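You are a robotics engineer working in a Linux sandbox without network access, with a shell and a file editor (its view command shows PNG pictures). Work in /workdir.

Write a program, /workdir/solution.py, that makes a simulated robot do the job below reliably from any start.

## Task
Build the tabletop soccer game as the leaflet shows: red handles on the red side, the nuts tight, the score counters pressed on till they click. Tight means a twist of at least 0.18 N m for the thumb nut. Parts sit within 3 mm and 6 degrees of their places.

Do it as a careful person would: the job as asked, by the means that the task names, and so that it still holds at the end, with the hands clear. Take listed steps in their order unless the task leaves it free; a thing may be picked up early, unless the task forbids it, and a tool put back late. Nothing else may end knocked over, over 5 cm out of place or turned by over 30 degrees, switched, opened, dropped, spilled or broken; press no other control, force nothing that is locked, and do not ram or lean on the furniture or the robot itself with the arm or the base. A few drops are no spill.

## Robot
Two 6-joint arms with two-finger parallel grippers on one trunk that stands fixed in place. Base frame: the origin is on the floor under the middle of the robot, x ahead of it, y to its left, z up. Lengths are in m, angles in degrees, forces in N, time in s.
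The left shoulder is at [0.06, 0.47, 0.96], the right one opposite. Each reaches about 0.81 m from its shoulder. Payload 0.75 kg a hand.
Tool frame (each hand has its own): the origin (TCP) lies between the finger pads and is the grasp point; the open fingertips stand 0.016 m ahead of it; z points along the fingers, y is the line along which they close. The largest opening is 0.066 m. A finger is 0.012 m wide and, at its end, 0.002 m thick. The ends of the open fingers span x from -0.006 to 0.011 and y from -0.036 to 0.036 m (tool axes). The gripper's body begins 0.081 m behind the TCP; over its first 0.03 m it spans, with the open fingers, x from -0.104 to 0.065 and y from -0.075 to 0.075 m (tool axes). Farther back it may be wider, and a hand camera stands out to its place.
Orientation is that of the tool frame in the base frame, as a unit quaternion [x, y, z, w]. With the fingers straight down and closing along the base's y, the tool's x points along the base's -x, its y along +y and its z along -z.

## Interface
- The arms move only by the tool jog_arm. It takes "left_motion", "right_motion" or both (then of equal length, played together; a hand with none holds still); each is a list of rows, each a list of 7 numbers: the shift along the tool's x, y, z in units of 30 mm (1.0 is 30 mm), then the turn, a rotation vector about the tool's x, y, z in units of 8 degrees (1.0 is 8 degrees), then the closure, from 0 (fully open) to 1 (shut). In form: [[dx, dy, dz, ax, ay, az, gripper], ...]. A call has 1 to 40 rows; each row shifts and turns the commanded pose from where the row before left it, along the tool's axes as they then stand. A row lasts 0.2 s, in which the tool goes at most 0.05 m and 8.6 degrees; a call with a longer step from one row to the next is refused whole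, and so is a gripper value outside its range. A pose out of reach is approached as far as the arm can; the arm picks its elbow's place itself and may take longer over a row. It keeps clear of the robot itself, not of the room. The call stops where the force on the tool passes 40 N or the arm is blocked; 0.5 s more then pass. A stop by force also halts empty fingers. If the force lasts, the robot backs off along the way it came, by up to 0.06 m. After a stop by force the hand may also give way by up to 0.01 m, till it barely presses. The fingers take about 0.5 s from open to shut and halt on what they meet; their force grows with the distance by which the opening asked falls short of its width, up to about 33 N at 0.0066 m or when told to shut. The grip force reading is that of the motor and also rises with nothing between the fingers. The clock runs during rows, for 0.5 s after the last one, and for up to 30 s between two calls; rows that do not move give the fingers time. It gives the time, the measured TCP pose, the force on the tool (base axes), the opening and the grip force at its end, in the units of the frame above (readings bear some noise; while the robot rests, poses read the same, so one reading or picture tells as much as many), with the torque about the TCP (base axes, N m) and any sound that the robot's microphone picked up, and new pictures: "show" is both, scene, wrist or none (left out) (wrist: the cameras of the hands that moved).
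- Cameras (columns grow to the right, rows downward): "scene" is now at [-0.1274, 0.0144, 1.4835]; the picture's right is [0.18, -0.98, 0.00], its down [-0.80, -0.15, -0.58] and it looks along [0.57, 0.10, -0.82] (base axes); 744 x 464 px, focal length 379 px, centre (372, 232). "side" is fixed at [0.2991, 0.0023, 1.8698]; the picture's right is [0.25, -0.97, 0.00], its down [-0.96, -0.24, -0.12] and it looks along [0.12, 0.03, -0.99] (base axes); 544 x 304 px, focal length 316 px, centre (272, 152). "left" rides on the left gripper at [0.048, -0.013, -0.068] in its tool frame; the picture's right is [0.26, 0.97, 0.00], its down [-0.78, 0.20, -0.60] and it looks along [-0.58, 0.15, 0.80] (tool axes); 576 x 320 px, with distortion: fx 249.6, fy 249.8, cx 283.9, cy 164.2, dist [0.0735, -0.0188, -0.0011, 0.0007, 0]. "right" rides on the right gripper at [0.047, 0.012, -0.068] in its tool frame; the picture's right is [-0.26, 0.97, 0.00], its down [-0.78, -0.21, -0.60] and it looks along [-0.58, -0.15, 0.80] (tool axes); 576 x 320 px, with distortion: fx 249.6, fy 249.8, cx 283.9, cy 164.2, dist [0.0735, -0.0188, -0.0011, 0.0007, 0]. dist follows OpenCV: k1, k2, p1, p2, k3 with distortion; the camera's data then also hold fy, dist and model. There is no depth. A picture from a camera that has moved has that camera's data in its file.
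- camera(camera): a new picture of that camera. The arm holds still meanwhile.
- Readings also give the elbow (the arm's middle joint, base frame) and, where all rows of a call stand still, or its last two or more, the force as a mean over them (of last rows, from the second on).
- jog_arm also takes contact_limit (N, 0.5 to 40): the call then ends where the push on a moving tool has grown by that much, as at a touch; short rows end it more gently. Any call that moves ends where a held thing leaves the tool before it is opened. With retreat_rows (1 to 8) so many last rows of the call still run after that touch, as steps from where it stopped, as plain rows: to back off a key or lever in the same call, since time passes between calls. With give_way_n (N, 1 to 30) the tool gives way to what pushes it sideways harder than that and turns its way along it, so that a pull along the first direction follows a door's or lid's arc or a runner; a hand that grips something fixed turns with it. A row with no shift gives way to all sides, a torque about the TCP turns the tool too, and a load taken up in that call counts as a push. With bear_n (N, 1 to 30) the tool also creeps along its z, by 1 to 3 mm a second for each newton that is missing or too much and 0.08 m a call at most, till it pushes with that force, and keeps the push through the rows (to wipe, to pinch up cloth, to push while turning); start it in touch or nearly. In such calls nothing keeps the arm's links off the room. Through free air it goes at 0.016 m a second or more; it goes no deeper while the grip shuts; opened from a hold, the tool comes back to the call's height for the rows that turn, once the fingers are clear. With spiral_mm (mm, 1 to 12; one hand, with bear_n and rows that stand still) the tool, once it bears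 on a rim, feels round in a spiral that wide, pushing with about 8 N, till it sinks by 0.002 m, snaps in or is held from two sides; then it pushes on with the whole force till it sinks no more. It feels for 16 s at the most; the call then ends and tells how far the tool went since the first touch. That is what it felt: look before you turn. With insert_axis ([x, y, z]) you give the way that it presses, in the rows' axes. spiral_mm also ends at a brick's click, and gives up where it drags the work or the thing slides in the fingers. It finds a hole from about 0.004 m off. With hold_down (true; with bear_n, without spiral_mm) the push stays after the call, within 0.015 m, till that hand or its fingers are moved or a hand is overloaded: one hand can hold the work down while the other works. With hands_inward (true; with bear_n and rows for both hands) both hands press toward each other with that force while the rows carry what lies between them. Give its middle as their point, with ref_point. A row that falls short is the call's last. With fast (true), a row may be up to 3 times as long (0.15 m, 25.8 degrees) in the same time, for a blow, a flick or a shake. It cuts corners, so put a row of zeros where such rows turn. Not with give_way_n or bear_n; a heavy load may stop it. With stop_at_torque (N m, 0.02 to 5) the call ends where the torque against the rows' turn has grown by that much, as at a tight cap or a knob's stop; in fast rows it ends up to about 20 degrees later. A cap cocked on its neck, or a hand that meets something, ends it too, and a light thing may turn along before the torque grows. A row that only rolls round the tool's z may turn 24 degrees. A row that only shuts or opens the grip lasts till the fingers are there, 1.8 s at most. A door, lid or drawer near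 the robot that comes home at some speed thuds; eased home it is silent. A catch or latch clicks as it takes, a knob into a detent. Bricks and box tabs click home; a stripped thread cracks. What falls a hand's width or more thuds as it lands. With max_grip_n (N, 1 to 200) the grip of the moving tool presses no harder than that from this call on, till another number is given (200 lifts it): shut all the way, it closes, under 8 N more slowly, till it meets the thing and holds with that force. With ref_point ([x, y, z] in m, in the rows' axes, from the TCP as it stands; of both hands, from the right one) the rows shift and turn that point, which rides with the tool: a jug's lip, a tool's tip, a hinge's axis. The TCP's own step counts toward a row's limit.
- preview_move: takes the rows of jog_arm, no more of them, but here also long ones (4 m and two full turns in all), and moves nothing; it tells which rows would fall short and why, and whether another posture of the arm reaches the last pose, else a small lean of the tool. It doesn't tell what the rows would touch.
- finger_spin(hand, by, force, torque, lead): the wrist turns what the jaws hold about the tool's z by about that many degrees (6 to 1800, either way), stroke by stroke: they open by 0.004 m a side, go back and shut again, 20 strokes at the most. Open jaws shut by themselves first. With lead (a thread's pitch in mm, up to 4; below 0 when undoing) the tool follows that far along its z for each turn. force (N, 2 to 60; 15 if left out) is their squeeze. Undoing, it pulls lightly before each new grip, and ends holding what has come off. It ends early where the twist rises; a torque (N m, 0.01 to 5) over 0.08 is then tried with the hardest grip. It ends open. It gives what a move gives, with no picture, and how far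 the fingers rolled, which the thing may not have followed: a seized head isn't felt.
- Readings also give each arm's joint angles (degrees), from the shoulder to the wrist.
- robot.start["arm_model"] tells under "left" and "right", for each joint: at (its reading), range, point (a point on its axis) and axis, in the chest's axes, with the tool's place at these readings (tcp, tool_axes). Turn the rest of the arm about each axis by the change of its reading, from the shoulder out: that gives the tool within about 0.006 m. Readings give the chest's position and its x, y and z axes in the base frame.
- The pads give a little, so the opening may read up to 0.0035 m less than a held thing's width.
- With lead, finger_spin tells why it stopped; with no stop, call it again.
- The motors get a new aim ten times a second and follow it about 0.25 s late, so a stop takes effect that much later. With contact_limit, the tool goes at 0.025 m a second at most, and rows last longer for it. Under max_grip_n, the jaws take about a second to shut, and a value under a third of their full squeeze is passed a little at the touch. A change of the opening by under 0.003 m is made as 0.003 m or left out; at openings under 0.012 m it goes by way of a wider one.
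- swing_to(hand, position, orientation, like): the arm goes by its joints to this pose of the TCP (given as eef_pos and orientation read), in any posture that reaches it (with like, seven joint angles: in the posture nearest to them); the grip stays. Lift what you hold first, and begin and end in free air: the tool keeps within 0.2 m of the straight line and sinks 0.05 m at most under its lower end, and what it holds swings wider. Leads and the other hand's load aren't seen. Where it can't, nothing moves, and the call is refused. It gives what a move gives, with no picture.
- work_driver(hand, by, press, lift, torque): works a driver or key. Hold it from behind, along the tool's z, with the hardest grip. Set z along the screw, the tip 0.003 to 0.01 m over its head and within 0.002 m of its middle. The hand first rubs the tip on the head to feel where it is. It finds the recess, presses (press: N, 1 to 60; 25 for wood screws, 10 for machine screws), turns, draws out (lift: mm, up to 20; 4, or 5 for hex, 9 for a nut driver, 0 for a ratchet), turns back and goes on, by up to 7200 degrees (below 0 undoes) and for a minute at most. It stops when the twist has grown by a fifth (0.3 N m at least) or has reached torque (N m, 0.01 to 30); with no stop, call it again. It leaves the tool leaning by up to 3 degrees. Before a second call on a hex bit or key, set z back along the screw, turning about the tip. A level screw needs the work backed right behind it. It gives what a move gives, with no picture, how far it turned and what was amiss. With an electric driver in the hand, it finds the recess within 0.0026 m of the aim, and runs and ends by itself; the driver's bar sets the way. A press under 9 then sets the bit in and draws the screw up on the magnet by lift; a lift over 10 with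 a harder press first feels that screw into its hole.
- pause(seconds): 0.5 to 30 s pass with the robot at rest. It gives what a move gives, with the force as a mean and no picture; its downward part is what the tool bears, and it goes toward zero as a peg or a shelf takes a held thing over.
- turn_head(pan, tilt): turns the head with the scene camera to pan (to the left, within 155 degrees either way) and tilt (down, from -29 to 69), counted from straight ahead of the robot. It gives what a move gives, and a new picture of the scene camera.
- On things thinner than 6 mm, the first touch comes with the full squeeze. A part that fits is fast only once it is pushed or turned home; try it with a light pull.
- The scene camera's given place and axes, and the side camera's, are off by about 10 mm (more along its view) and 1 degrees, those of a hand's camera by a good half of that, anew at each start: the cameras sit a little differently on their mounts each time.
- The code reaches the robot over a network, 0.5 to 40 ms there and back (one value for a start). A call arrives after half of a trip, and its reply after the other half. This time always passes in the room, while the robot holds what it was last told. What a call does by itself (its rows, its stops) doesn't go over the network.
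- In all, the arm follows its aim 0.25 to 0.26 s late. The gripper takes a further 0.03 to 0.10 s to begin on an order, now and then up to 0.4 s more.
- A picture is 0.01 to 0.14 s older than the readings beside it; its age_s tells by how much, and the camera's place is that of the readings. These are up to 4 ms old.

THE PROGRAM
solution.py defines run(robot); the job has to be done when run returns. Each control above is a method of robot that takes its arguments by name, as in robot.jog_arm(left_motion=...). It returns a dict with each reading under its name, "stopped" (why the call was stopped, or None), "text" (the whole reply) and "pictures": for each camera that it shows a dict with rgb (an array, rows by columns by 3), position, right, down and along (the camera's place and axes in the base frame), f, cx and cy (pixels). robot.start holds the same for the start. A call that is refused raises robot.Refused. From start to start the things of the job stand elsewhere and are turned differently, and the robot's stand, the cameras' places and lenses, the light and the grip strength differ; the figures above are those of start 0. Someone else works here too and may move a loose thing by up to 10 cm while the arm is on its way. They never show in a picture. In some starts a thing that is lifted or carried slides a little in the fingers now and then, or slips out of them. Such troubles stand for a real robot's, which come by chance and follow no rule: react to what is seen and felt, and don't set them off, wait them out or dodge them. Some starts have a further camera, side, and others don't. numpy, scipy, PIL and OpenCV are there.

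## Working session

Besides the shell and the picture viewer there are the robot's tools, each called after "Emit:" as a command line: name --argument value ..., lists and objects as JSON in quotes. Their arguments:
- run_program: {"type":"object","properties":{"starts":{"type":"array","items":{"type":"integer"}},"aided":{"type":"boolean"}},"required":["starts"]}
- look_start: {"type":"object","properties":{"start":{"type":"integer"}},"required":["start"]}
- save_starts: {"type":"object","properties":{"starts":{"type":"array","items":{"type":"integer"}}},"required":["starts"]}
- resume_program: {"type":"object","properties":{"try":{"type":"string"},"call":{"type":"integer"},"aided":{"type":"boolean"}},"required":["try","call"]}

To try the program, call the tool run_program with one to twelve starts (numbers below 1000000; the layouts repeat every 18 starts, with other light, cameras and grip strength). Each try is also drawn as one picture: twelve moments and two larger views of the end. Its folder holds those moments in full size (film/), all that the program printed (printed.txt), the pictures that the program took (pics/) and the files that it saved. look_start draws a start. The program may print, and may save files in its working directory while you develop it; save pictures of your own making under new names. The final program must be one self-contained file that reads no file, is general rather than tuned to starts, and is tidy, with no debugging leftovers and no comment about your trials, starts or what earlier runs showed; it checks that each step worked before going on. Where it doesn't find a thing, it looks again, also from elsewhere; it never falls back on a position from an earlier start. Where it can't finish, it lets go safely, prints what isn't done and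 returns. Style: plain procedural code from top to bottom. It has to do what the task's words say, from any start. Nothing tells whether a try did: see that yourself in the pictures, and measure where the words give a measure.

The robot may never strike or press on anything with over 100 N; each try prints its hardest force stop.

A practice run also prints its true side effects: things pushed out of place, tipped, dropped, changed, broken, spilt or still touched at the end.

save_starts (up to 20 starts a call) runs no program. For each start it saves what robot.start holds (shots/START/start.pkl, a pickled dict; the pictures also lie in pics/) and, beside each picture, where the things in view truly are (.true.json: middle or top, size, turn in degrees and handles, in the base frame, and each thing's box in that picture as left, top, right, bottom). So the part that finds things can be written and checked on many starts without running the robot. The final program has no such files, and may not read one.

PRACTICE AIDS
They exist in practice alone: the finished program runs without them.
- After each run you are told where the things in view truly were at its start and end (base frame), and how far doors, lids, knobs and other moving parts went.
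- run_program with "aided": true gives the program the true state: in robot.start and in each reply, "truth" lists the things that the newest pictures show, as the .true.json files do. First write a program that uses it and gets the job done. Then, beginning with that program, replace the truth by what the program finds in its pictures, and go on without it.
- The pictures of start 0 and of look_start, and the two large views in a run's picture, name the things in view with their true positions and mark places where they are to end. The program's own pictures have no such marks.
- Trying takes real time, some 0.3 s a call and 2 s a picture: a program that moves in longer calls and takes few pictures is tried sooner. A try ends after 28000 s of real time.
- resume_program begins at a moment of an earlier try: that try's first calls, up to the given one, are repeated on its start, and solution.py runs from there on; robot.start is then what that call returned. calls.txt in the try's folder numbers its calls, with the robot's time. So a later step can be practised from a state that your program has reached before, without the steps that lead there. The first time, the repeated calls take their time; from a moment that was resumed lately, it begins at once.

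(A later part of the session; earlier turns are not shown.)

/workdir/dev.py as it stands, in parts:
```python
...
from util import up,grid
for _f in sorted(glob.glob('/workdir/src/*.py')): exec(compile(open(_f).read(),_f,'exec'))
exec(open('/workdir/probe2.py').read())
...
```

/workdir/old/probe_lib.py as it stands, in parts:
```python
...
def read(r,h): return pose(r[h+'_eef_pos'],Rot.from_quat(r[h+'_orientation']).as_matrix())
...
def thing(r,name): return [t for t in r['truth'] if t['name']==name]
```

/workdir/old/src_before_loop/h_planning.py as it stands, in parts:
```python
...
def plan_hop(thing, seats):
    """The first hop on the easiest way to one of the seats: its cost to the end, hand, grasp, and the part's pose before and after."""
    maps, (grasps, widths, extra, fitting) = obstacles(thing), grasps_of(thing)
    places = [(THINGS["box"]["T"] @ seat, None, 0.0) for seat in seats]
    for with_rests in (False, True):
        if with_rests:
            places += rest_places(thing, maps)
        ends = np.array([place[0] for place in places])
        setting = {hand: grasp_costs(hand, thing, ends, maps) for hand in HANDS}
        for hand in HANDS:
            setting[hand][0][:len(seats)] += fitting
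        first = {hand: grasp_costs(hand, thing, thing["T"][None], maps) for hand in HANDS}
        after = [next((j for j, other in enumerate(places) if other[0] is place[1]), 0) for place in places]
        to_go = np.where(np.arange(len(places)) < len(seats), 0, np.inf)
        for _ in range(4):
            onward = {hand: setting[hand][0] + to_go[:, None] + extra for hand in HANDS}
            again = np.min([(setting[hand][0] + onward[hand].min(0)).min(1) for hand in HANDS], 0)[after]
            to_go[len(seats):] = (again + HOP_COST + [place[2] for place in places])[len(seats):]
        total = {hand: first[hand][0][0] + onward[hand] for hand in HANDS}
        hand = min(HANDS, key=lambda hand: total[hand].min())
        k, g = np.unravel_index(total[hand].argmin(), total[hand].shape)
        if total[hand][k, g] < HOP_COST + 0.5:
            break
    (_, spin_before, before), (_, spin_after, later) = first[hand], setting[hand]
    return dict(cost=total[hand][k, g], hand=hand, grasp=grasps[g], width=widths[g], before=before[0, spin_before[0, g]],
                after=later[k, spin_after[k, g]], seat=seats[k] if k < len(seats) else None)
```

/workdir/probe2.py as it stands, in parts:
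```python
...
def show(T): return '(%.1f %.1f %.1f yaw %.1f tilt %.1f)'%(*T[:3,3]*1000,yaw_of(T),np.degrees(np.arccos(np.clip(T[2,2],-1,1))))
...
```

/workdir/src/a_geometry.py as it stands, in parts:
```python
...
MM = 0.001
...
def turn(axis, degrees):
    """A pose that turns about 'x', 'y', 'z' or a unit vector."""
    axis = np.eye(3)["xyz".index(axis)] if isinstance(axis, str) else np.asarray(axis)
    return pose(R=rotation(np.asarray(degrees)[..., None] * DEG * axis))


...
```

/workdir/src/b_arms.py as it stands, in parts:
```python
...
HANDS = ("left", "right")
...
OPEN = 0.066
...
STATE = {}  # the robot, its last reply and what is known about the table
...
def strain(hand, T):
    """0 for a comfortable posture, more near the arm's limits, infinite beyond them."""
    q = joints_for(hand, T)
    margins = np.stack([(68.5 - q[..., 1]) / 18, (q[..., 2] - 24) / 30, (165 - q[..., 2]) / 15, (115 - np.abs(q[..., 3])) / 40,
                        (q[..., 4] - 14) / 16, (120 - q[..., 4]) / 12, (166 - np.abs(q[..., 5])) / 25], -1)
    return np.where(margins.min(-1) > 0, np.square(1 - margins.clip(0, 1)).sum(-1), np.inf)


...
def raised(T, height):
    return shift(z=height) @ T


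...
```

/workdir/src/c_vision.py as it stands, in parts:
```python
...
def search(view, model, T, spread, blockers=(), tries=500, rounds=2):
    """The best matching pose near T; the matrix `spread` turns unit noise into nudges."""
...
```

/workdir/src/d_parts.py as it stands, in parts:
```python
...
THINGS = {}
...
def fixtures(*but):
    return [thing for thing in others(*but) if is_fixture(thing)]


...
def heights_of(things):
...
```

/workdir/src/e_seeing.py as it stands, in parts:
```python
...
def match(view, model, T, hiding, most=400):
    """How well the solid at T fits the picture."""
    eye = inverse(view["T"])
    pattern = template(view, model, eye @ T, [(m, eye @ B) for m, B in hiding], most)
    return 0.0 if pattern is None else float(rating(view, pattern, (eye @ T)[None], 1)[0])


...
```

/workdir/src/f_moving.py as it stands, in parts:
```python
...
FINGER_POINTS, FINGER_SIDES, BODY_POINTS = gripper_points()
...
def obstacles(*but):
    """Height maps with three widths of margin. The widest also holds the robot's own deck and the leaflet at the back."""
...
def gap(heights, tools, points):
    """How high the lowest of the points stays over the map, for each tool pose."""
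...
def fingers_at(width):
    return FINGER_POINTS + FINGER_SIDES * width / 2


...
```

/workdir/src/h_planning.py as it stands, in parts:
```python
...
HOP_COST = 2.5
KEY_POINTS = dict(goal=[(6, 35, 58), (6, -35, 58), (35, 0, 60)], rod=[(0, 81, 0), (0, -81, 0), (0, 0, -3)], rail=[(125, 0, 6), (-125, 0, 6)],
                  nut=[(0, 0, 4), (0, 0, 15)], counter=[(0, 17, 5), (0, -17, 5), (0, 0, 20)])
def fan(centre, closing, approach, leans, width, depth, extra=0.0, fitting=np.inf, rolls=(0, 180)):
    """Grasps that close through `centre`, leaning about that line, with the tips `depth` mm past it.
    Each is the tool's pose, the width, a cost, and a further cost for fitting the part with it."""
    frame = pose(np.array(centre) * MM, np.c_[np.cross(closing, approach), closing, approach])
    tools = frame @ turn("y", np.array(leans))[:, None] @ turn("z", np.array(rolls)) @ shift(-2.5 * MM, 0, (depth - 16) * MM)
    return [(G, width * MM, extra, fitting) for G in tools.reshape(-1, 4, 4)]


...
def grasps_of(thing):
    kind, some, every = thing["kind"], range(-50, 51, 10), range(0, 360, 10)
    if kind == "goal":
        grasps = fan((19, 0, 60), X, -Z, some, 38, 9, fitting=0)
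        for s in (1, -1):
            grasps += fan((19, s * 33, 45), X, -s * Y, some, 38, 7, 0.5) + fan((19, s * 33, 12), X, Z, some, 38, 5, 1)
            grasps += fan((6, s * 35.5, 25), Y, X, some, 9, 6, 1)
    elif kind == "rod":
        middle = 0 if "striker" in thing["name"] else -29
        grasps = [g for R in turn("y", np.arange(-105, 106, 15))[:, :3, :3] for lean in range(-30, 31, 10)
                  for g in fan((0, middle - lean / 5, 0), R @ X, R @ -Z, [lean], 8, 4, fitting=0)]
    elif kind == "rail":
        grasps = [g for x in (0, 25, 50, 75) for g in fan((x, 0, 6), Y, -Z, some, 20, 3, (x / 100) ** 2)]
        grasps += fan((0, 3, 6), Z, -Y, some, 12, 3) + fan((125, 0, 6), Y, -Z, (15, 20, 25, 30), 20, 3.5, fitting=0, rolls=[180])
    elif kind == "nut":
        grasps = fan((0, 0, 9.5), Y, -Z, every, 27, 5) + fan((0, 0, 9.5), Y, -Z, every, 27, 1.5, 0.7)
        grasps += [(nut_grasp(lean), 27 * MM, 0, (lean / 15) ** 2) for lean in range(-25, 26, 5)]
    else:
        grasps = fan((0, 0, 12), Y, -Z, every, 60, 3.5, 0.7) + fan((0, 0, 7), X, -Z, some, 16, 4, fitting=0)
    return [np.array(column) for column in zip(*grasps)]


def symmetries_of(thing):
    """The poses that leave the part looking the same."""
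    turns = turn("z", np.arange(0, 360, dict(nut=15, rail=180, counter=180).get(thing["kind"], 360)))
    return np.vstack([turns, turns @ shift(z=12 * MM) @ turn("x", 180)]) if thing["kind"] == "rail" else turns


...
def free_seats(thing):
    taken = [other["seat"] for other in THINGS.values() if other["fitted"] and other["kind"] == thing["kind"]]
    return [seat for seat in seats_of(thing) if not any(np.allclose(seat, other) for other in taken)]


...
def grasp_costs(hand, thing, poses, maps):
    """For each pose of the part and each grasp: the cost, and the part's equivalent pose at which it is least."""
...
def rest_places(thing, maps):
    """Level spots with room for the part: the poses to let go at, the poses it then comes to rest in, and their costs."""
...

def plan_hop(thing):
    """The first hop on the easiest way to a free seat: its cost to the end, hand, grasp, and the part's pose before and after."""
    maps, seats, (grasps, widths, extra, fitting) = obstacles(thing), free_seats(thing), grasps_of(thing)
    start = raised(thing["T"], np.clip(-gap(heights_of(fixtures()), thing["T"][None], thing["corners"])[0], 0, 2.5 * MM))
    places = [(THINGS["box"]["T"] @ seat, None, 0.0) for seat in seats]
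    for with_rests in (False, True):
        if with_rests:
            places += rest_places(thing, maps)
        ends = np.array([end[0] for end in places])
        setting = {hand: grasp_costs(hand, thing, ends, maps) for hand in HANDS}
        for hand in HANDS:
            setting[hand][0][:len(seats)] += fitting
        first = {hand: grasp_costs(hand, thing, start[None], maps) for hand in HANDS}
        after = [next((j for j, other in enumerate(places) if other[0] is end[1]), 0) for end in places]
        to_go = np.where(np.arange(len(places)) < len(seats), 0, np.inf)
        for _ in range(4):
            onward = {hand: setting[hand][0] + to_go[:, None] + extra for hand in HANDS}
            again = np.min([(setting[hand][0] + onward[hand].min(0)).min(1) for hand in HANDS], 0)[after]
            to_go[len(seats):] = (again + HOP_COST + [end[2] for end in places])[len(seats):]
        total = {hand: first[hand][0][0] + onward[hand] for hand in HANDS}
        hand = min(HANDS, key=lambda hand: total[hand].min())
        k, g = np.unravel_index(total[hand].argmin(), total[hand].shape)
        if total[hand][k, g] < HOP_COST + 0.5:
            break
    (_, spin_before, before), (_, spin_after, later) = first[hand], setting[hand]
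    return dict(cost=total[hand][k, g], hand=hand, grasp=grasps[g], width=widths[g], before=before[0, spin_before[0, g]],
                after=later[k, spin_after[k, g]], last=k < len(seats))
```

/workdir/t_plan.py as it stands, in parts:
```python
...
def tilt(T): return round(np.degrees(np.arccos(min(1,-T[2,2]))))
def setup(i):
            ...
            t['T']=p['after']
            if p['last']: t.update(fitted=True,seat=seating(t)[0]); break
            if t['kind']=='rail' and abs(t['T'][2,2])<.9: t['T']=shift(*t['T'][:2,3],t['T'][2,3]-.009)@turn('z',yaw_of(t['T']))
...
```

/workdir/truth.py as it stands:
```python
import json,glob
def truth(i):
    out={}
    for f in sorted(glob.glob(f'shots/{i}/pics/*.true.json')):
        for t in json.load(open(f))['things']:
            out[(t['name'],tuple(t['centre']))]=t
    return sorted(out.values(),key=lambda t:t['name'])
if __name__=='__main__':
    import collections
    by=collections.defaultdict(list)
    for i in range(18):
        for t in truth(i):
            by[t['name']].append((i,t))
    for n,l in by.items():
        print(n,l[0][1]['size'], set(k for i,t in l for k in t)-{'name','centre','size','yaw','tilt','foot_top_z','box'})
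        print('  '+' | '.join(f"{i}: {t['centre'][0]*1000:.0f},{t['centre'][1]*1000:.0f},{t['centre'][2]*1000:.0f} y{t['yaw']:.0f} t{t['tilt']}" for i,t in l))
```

View /workdir/v/v.png

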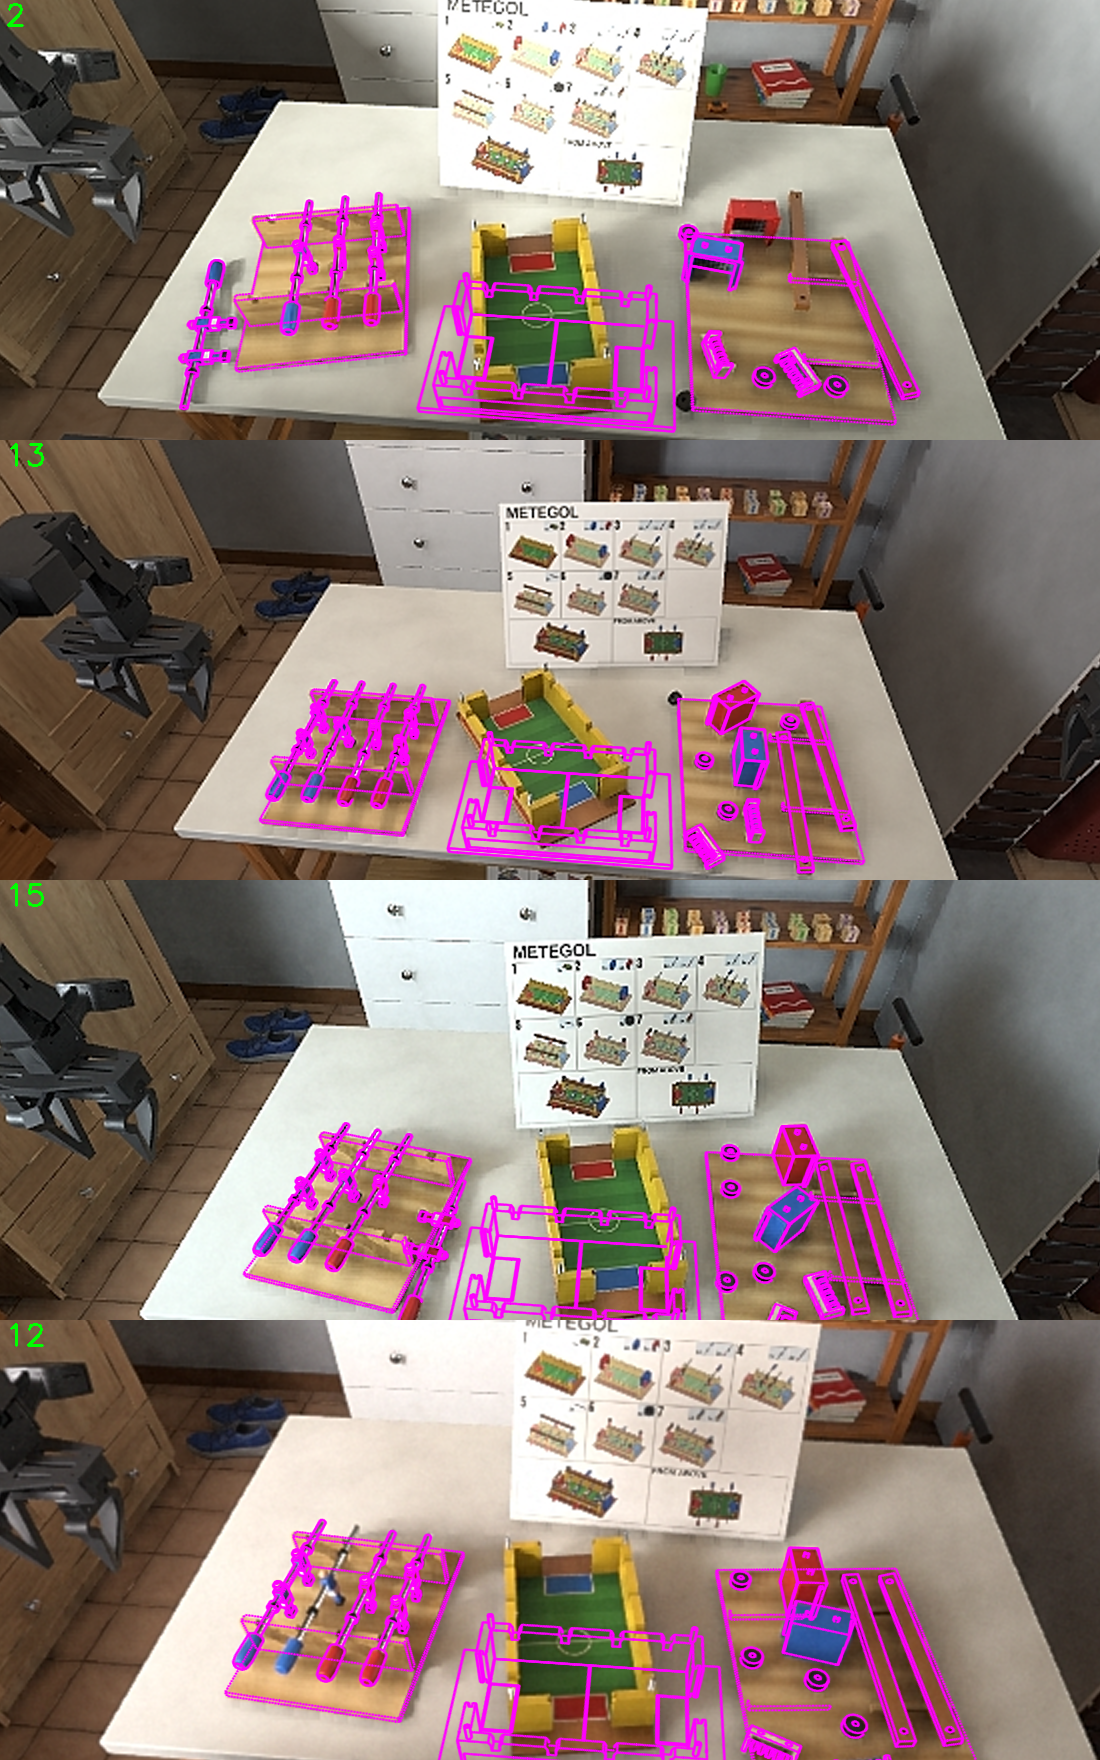

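```bash
cd /workdir && cat > ed.py <<'EOF'
def sub(path, old, new):
    path='/workdir/src/'+path+'.py'
    s=open(path).read(); assert s.count(old)==1, (path, old[:60], s.count(old))
    open(path,'w').write(s.replace(old,new))
def between(path, first, last, new):
    path='/workdir/src/'+path+'.py'
    s=open(path).read(); assert s.count(first)==1,(first,s.count(first)); a=s.index(first); b=s.index(last,a+1) if last else len(s)
    open(path,'w').write(s[:a]+new+s[b:])
EOF
python - <<'EOF'
from ed import *
sub('h_planning','(0, -81, 0), (0, 0, -3)]','(0, -81, 0), (0, 0, -5)]')
sub('h_planning','''        grasps = fan((19, 0, 60), X, -Z, some, 38, 9, fitting=0)
''','''        grasps = fan((19, 0, 60), X, -Z, some, 38, 9, fitting=0) + fan((19, 0, 68), Y, -Z, range(-30, 31, 10), 40, 1, 1)
''')
sub('h_planning','grasps += fan((6, s * 35.5, 25), Y, X, some, 9, 6, 1)','grasps += fan((6, s * 35.5, 25), Y, X, some, 9, 6, 2.5)')
sub('h_planning','''def plan_hop(thing):''','''def seat_places(thing, maps):
    """The free seats, as places. A rod may also go in with its players raised, at the cost of turning it down afterwards."""
    places = [(THINGS["box"]["T"] @ seat, None, 0.0) for seat in free_seats(thing)]
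    for spin in (-90, -60, -30, 30, 60, 90) if thing["kind"] == "rod" else ():
        T = places[0][0] @ turn("y", spin)
        if gap(maps[0], raised(T, 0.03)[None], thing["corners"])[0] > 0:
            places.append((T, None, HOP_COST + abs(spin) / 20))
    return places


def plan_hop(thing):''')
between('h_planning','    maps, seats, (grasps, widths, extra, fitting) = ','        total = {hand','''    maps, (grasps, widths, extra, fitting) = obstacles(thing), grasps_of(thing)
    start = raised(thing["T"], np.clip(-gap(heights_of(fixtures()), thing["T"][None], thing["corners"])[0], 0, 2.5 * MM))
    first = {hand: grasp_costs(hand, thing, start[None], maps) for hand in HANDS}
    places = seat_places(thing, maps)
    seats = len(places)
    for with_rests in (False, True):
        if with_rests:
            places += rest_places(thing, maps)
        ends, costs = np.array([end[0] for end in places]), np.array([end[2] for end in places])
        setting = {hand: grasp_costs(hand, thing, ends, maps) for hand in HANDS}
        for hand in HANDS:
            setting[hand][0][:seats] += fitting
        after = [next((j for j, other in enumerate(places) if other[0] is end[1]), 0) for end in places]
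        to_go = np.where(np.arange(len(places)) < seats, costs, np.inf)
        for _ in range(4):
            onward = {hand: setting[hand][0] + to_go[:, None] + extra for hand in HANDS}
            again = np.min([(setting[hand][0] + onward[hand].min(0)).min(1) for hand in HANDS], 0)[after]
            to_go[seats:] = (again + HOP_COST + costs)[seats:]
''')
sub('h_planning','last=k < len(seats))','last=k < seats)')
EOF
sed -i "s/if p\['last'\]: t.update/if p['last'] and t['kind']=='rod' and p['after'][2,2]<.95: s+=' spin%d'%np.degrees(np.arccos(p['after'][2,2])); continue\n            if p['last']: t.update/" t_plan.py
export OMP_NUM_THREADS=1 OPENBLAS_NUM_THREADS=1; python t_plan.py 2 13 15 1 10 6 9
cat > t.py <<'EOF'
from t_plan import *
for i,n in ((15,'red counter'),(3,'red counter'),(10,'red counter'),(11,'red counter')):
    setup(i); t=THINGS[n]
    for o in THINGS.values():
        if o['kind'] in('goal','rod','rail','nut'): o['T']=None
    maps=obstacles(t); G,W,ex,fit=grasps_of(t); print(i,show(t['T']),'front',STATE['front'],'under',gap(heights_of(fixtures()),t['T'][None],t['corners']))
    tools=(t['T']@symmetries_of(t))[:,None]@G; tools=tools[0]
    for k in range(len(tools)):
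        T=tools[k:k+1]
        if -T[0,2,2]>.6 and np.isfinite(strain('right',T)[0]): print('  w%d tilt %d cant %.2f strain %.1f body %.0f f0 %.0f f1 %.0f'%(W[k]*1000,tilt(T[0]),abs(T[0,2,1]),strain('right',T)[0],1000*gap(maps[2],T,BODY_POINTS)[0],1000*gap(maps[0],T,fingers_at(min(W[k]+.008,OPEN)))[0],1000*gap(maps[1],T,fingers_at(min(W[k]+.008,OPEN)))[0]))
EOF
python t.py
```

```text
  (lost red goal)2 box (376.0 70.0 740.0 yaw -90.0 tilt 0.0) studs [0.36 0.48 0.48 0.57]
   4s bg R9/10(0.1) | rkr L9/0(0.1) | bkr L22/20(0.4) | rsr L0/0(0.0) | bsr L7/15(6.0) spin59 L30/30 | r1 R23/15(1.4) | n1 R30/30(3.5) R0/0 | n2 R5/5(0.1) | n3 R10/10(5.5) L0/0 | rc R4/10(17.1) L0/0 | bc R10/0(9.3) R40/50 R0/0
13 box (419.0 70.0 740.0 yaw -90.0 tilt 0.0) studs [0.39 0.52 0.5  0.6 ]
   2s rg R23/20(3.8) L0/0 | bg R1/0(0.0) | rkr L8/0(0.1) | bkr L30/30(0.7) | rsr L1/0(0.0) | bsr L2/0(0.0) | r1 R19/15(0.5) | r2 R20/15(0.5) | n1 R5/5(0.2) | n2 R10/10(0.5) | n3 R40/40(4.3) L5/5 | rc R3/10(10.6) R40/50 L10/10 | bc R2/0(0.0)
15 box (369.0 30.0 740.0 yaw -90.0 tilt 0.0) studs [0.39 0.5  0.44 0.54]
   3s rg R8/10(2.6) L0/0 | bg R5/0(0.0) | rkr L4/0(0.0) | bkr L16/18(0.8) | rsr L3/30(7.2) spin59 R25/25 spin29 R25/25 | bsr L2/0(0.0) | r1 R24/15(4.4) | r2 R27/15(3.7) | n1 R15/15(1.8) | n2 R5/5(0.2) | n3 R20/20(3.1) | n4 R0/0(3.3) L0/0 | rc R7/0(8.6) R40/50 L10/10 | bc R35/40(4.1) R0/0
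  (lost red goal)1 box (467.0 20.0 740.0 yaw -90.0 tilt 0.0) studs [0.46 0.59 0.49 0.61]
   4s bg R4/0(0.0) | rkr L9/0(0.1) | bkr L31/33(2.2) | rsr L21/20(0.7) | bsr L13/18(1.7) | r1 R22/15(0.6) | r2 R19/15(3.3) | n1 R0/0(-0.0) | n2 R10/10(0.6) | n3 R10/10(2.8) L0/0 | n4 R40/40(17.7) L5/5 | rc R21/30(3.6) L0/0 | bc R11/10(8.3) R30/60 R0/0
  (lost blue goal)10 box (417.0 20.0 740.0 yaw -90.0 tilt 0.0) studs [0.43 0.55 0.46 0.57]
   1s rg R18/20(2.7) L0/0 | rkr L7/0(0.1) | bkr L22/25(1.2) | rsr L20/20(0.3) | bsr L6/10(0.1) | r1 R19/15(0.4) | r2 R16/15(0.6) | n1 R10/10(1.0) | n2 R0/0(0.1) | rc R4/10(14.2) R40/50 L20/20 | bc R32/60(5.8) R20/20
6 box (371.0 210.0 740.0 yaw -90.0 tilt 0.0) studs [0.27 0.41 0.45 0.55]
   3s rg R30/30(3.1) L0/0 | bg R31/30(0.7) | rkr L9/0(0.1) | bkr L0/0(0.0) | rsr L3/0(0.0) | bsr L1/0(0.0) | r1 R28/46(8.5) R15/15 | r2 R33/30(6.2) | n1 R40/40(6.6) R5/5 | n2 R15/15(3.0) L5/5 | n3 R10/10(2.8) L5/5 | rc R6/0(3.5) L10/10 | bc L36/60(6.6) L0/0
9 box (417.0 120.0 740.0 yaw -90.0 tilt 0.0) studs [0.36 0.49 0.54 0.64]
   3s rg R38/40(4.1) L0/0 | bg R4/0(0.1) | rkr L8/0(0.1) | bkr L11/10(0.1) | rsr L4/0(0.0) | bsr L0/0(0.0) | r1 R30/15(6.5) | r2 R22/20(2.4) | n1 R40/40(4.6) R0/0 | n2 R20/20(3.3) | n3 R40/40(4.3) L5/5 | n4 R40/40(4.3) L5/5 | rc R5/0(9.1) R40/50 L10/10 | bc R7/0(8.2) R40/50 R0/0
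rss 204
15 (323.2 -225.6 753.3 yaw -98.8 tilt 83.0) front 0.28400000000000003 under [-0.]
  w60 tilt 47 cant 0.04 strain 0.0 body -43 f0 2 f1 2
  w60 tilt 37 cant 0.04 strain 0.0 body -15 f0 2 f1 2
  w60 tilt 27 cant 0.04 strain 0.0 body 13 f0 3 f1 3
  w60 tilt 17 cant 0.04 strain 0.0 body 64 f0 3 f1 3
  w60 tilt 7 cant 0.04 strain 1.0 body 70 f0 4 f1 4
  w60 tilt 7 cant 0.04 strain 0.0 body 83 f0 4 f1 4
  w60 tilt 4 cant 0.04 strain 0.6 body 80 f0 4 f1 4
  w60 tilt 4 cant 0.04 strain 0.0 body 77 f0 4 f1 4
  w60 tilt 13 cant 0.04 strain 0.8 body 74 f0 3 f1 3
  w60 tilt 13 cant 0.04 strain 0.7 body 68 f0 3 f1 3
3 (367.7 -182.5 768.9 yaw -25.7 tilt 157.7) front 0.28600000000000003 under [-0.01]
  w60 tilt 52 cant 0.01 strain 0.1 body 4 f0 3 f1 -9
  w60 tilt 52 cant 0.01 strain 0.0 body -16 f0 3 f1 -9
  w60 tilt 42 cant 0.01 strain 0.0 body 21 f0 3 f1 -8
  w60 tilt 42 cant 0.01 strain 0.0 body 9 f0 3 f1 -9
  w60 tilt 32 cant 0.01 strain 0.0 body 37 f0 4 f1 -6
  w60 tilt 32 cant 0.01 strain 0.0 body 33 f0 4 f1 -7
  w60 tilt 22 cant 0.01 strain 0.0 body 45 f0 4 f1 -5
  w60 tilt 22 cant 0.01 strain 0.0 body 58 f0 4 f1 -5
  w60 tilt 12 cant 0.01 strain 0.0 body 59 f0 5 f1 -3
  w60 tilt 12 cant 0.01 strain 0.0 body 77 f0 5 f1 -3
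  w60 tilt 2 cant 0.01 strain 0.0 body 71 f0 6 f1 -2
  w60 tilt 2 cant 0.01 strain 0.0 body 83 f0 6 f1 -2
  w60 tilt 8 cant 0.01 strain 0.0 body 38 f0 5 f1 -1
  w60 tilt 8 cant 0.01 strain 0.0 body 68 f0 5 f1 -1
  w60 tilt 18 cant 0.01 strain 0.0 body 27 f0 4 f1 0
  w60 tilt 18 cant 0.01 strain 0.0 body 28 f0 4 f1 1
  w60 tilt 28 cant 0.01 strain 0.0 body 14 f0 4 f1 -1
  w60 tilt 28 cant 0.01 strain 0.0 body 16 f0 4 f1 2
  w60 tilt 38 cant 0.01 strain 0.0 body -24 f0 -5 f1 -12
  w60 tilt 38 cant 0.01 strain 0.0 body 1 f0 2 f1 -6
  w60 tilt 48 cant 0.01 strain 0.0 body -60 f0 -24 f1 -24
  w60 tilt 48 cant 0.01 strain 0.0 body -35 f0 -17 f1 -17
  (lost blue goal)10 (424.0 -207.7 758.0 yaw -104.9 tilt 98.2) front 0.332 under [-0.01]
  w60 tilt 52 cant 0.06 strain 0.0 body -6 f0 -8 f1 -8
  w60 tilt 52 cant 0.06 strain 0.0 body -18 f0 -8 f1 -8
  w60 tilt 42 cant 0.06 strain 0.0 body 11 f0 -8 f1 -8
  w60 tilt 42 cant 0.06 strain 0.0 body 7 f0 -8 f1 -8
  w60 tilt 32 cant 0.06 strain 0.0 body 27 f0 -7 f1 -7
  w60 tilt 32 cant 0.06 strain 0.0 body 32 f0 -7 f1 -7
  w60 tilt 22 cant 0.06 strain 0.0 body 43 f0 -7 f1 -7
  w60 tilt 22 cant 0.06 strain 0.0 body 56 f0 -7 f1 -7
  w60 tilt 12 cant 0.06 strain 0.0 body 57 f0 -6 f1 -6
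  w60 tilt 12 cant 0.06 strain 0.0 body 75 f0 -6 f1 -6
  w60 tilt 4 cant 0.06 strain 0.0 body 69 f0 -5 f1 -5
  w60 tilt 4 cant 0.06 strain 0.0 body 72 f0 -5 f1 -5
  w60 tilt 9 cant 0.06 strain 0.0 body 32 f0 -6 f1 -6
  w60 tilt 9 cant 0.06 strain 0.0 body 9 f0 -6 f1 -6
  w60 tilt 19 cant 0.06 strain 0.0 body -2 f0 -7 f1 -7
  w60 tilt 19 cant 0.06 strain 0.0 body -4 f0 -7 f1 -7
  w60 tilt 28 cant 0.06 strain 0.0 body -15 f0 -7 f1 -7
  w60 tilt 28 cant 0.06 strain 0.0 body -16 f0 -7 f1 -7
  w60 tilt 38 cant 0.06 strain 0.1 body -21 f0 -13 f1 -19
  w60 tilt 38 cant 0.06 strain 0.1 body -32 f0 -8 f1 -8
  w60 tilt 48 cant 0.06 strain 0.5 body -38 f0 -32 f1 -32
  w60 tilt 48 cant 0.06 strain 0.4 body -48 f0 -18 f1 -24
11 (389.5 -170.6 755.7 yaw 116.7 tilt 88.8) front 0.29400000000000004 under [-0.]
  w60 tilt 51 cant 0.02 strain 0.3 body 4 f0 1 f1 1
  w60 tilt 51 cant 0.02 strain 0.4 body -16 f0 1 f1 1
  w60 tilt 41 cant 0.02 strain 0.1 body 21 f0 1 f1 1
  w60 tilt 41 cant 0.02 strain 0.0 body 9 f0 1 f1 1
  w60 tilt 31 cant 0.02 strain 0.0 body 37 f0 2 f1 2
  w60 tilt 31 cant 0.02 strain 0.0 body 34 f0 2 f1 2
  w60 tilt 21 cant 0.02 strain 0.0 body 52 f0 2 f1 2
  w60 tilt 21 cant 0.02 strain 0.0 body 58 f0 2 f1 2
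  w60 tilt 11 cant 0.02 strain 0.0 body 66 f0 3 f1 3
  w60 tilt 11 cant 0.02 strain 0.0 body 75 f0 3 f1 3
  w60 tilt 2 cant 0.02 strain 0.0 body 78 f0 4 f1 4
  w60 tilt 2 cant 0.02 strain 0.0 body 80 f0 4 f1 4
  w60 tilt 9 cant 0.02 strain 0.0 body 36 f0 3 f1 3
  w60 tilt 9 cant 0.02 strain 0.0 body 36 f0 3 f1 3
  w60 tilt 19 cant 0.02 strain 0.0 body 24 f0 2 f1 2
  w60 tilt 19 cant 0.02 strain 0.0 body 26 f0 2 f1 2
  w60 tilt 29 cant 0.02 strain 0.0 body 11 f0 -3 f1 -3
  w60 tilt 29 cant 0.02 strain 0.0 body 13 f0 2 f1 1
  w60 tilt 39 cant 0.02 strain 0.0 body -30 f0 -15 f1 -15
  w60 tilt 39 cant 0.02 strain 0.0 body -21 f0 -8 f1 -8
  w60 tilt 49 cant 0.02 strain 0.0 body -66 f0 -27 f1 -27
  w60 tilt 49 cant 0.02 strain 0.0 body -38 f0 -19 f1 -19
```

```bash
cd /workdir && python - <<'EOF'
import re,glob,collections
by=collections.defaultdict(list); hb=collections.defaultdict(list); bx=collections.defaultdict(list)
for f in glob.glob('runs/03[47]_*/log.txt'):
    kind=None
    for l in open(f):
        m=re.match(r'plan (.*?) (left|right)',l)
        if m: kind=[k for k in('goal','rod','rail','nut','counter') if k in m[1]][0]
        m=re.match(r'\s+hover ([\d.]+) \[(.*?)\]',l)
        if m:
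            import numpy as np; x=np.array(m[2].split(),float); by[kind].append((float(m[1]),round(np.linalg.norm(x[:3]),1),round(np.linalg.norm(x[3:]))))
        m=re.match(r'\s+in hand ([\d.]+)',l)
        if m: hb[kind].append(float(m[1]))
        m=re.search(r'  box ([\d.]+) \[',l)
        if m: bx[kind].append(float(m[1]))
for k in by:
    print(k,len(by[k]),'hover',sorted(by[k])[:9]); print('    hand',np.percentile(hb[k],[0,2,10,50]).round(2),' box',np.percentile(bx[k],[0,2,10,50]).round(2))
EOF
grep -h "^[a-z0-9 ]*: " runs/037_start*/log.txt | grep -v "^seating" | sed 's/^[a-z]* //; s/[0-9]\+//g' | sort | uniq -c | sort -rn
```

```text
goal 18 hover [(1.42, np.float64(0.6), 0), (1.46, np.float64(0.5), 1), (1.52, np.float64(1.0), 1), (1.57, np.float64(1.7), 1), (1.59, np.float64(1.6), 0), (1.61, np.float64(1.2), 1), (1.61, np.float64(3.1), 2), (1.62, np.float64(1.5), 1), (1.64, np.float64(0.9), 1)]
    hand [1.46 1.46 1.49 1.54]  box [1.42 1.43 1.52 1.75]
rod 28 hover [(0.95, np.float64(0.2), 1), (1.01, np.float64(1.6), 1), (1.01, np.float64(1.6), 4), (1.08, np.float64(0.2), 3), (1.08, np.float64(1.3), 3), (1.09, np.float64(0.9), 2), (1.09, np.float64(1.5), 3), (1.09, np.float64(3.7), 2), (1.1, np.float64(1.6), 2)]
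    hand [0.96 0.97 1.01 1.13]  box [1.46 1.48 1.5  1.62]
rail 17 hover [(1.17, np.float64(1.5), 1), (1.18, np.float64(1.8), 2), (1.41, np.float64(1.1), 1), (1.41, np.float64(3.7), 3), (1.42, np.float64(1.1), 1), (1.47, np.float64(1.4), 0), (1.48, np.float64(1.5), 0), (1.49, np.float64(2.3), 1), (1.5, np.float64(1.6), 0)]
    hand [1.18 1.18 1.3  1.55]  box [1.23 1.23 1.29 1.48]
nut 39 hover [(0.64, np.float64(8.7), 44), (1.27, np.float64(2.6), 6), (1.35, np.float64(1.2), 2), (1.4, np.float64(1.0), 2), (1.44, np.float64(3.5), 7), (1.45, np.float64(2.1), 1), (1.48, np.float64(1.0), 3), (1.5, np.float64(1.4), 3), (1.52, np.float64(0.8), 1)]
    hand [1.2  1.26 1.34 1.55]  box [0.45 1.21 1.47 1.57]
counter 21 hover [(0.42, np.float64(17.4), 60), (0.75, np.float64(22.4), 54), (0.94, np.float64(3.1), 14), (1.08, np.float64(0.7), 2), (1.08, np.float64(1.9), 1), (1.1, np.float64(0.6), 1), (1.11, np.float64(0.8), 0), (1.11, np.float64(1.0), 3), (1.11, np.float64(1.5), 1)]
    hand [1.02 1.03 1.04 1.12]  box [1.32 1.33 1.37 1.48]
     15 : the arm was stopped: stopped in row  (left hand): the held thing left the tool; the commanded pose is now the measured one
     13 goal: no grasp reaches it
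     13 : no grasp reaches it
      4 counter: the fingers don't get down beside it
      4 : the arm was stopped: stopped in row  (right hand): the held thing left the tool; the commanded pose is now the measured one
      4 : it doesn't go in
      3 : the box isn't where it was
      2 striker rod: the fingers don't get down beside it
      2 striker rod: the arm was stopped: stopped in row  (left hand): the force on the tool passed its limit at  N (the readings are from after the stop); the commanded pose is now the measured one
      2 counter: it isn't where it was
      1 goal: the fingers don't get down beside it
      1 goal: the arm was stopped: stopped in row  (left hand): the held thing left the tool; the commanded pose is now the measured one
      1 counter: no grasp reaches it
      1 : it isn't where it was
      1 : it doesn't take the thread
```

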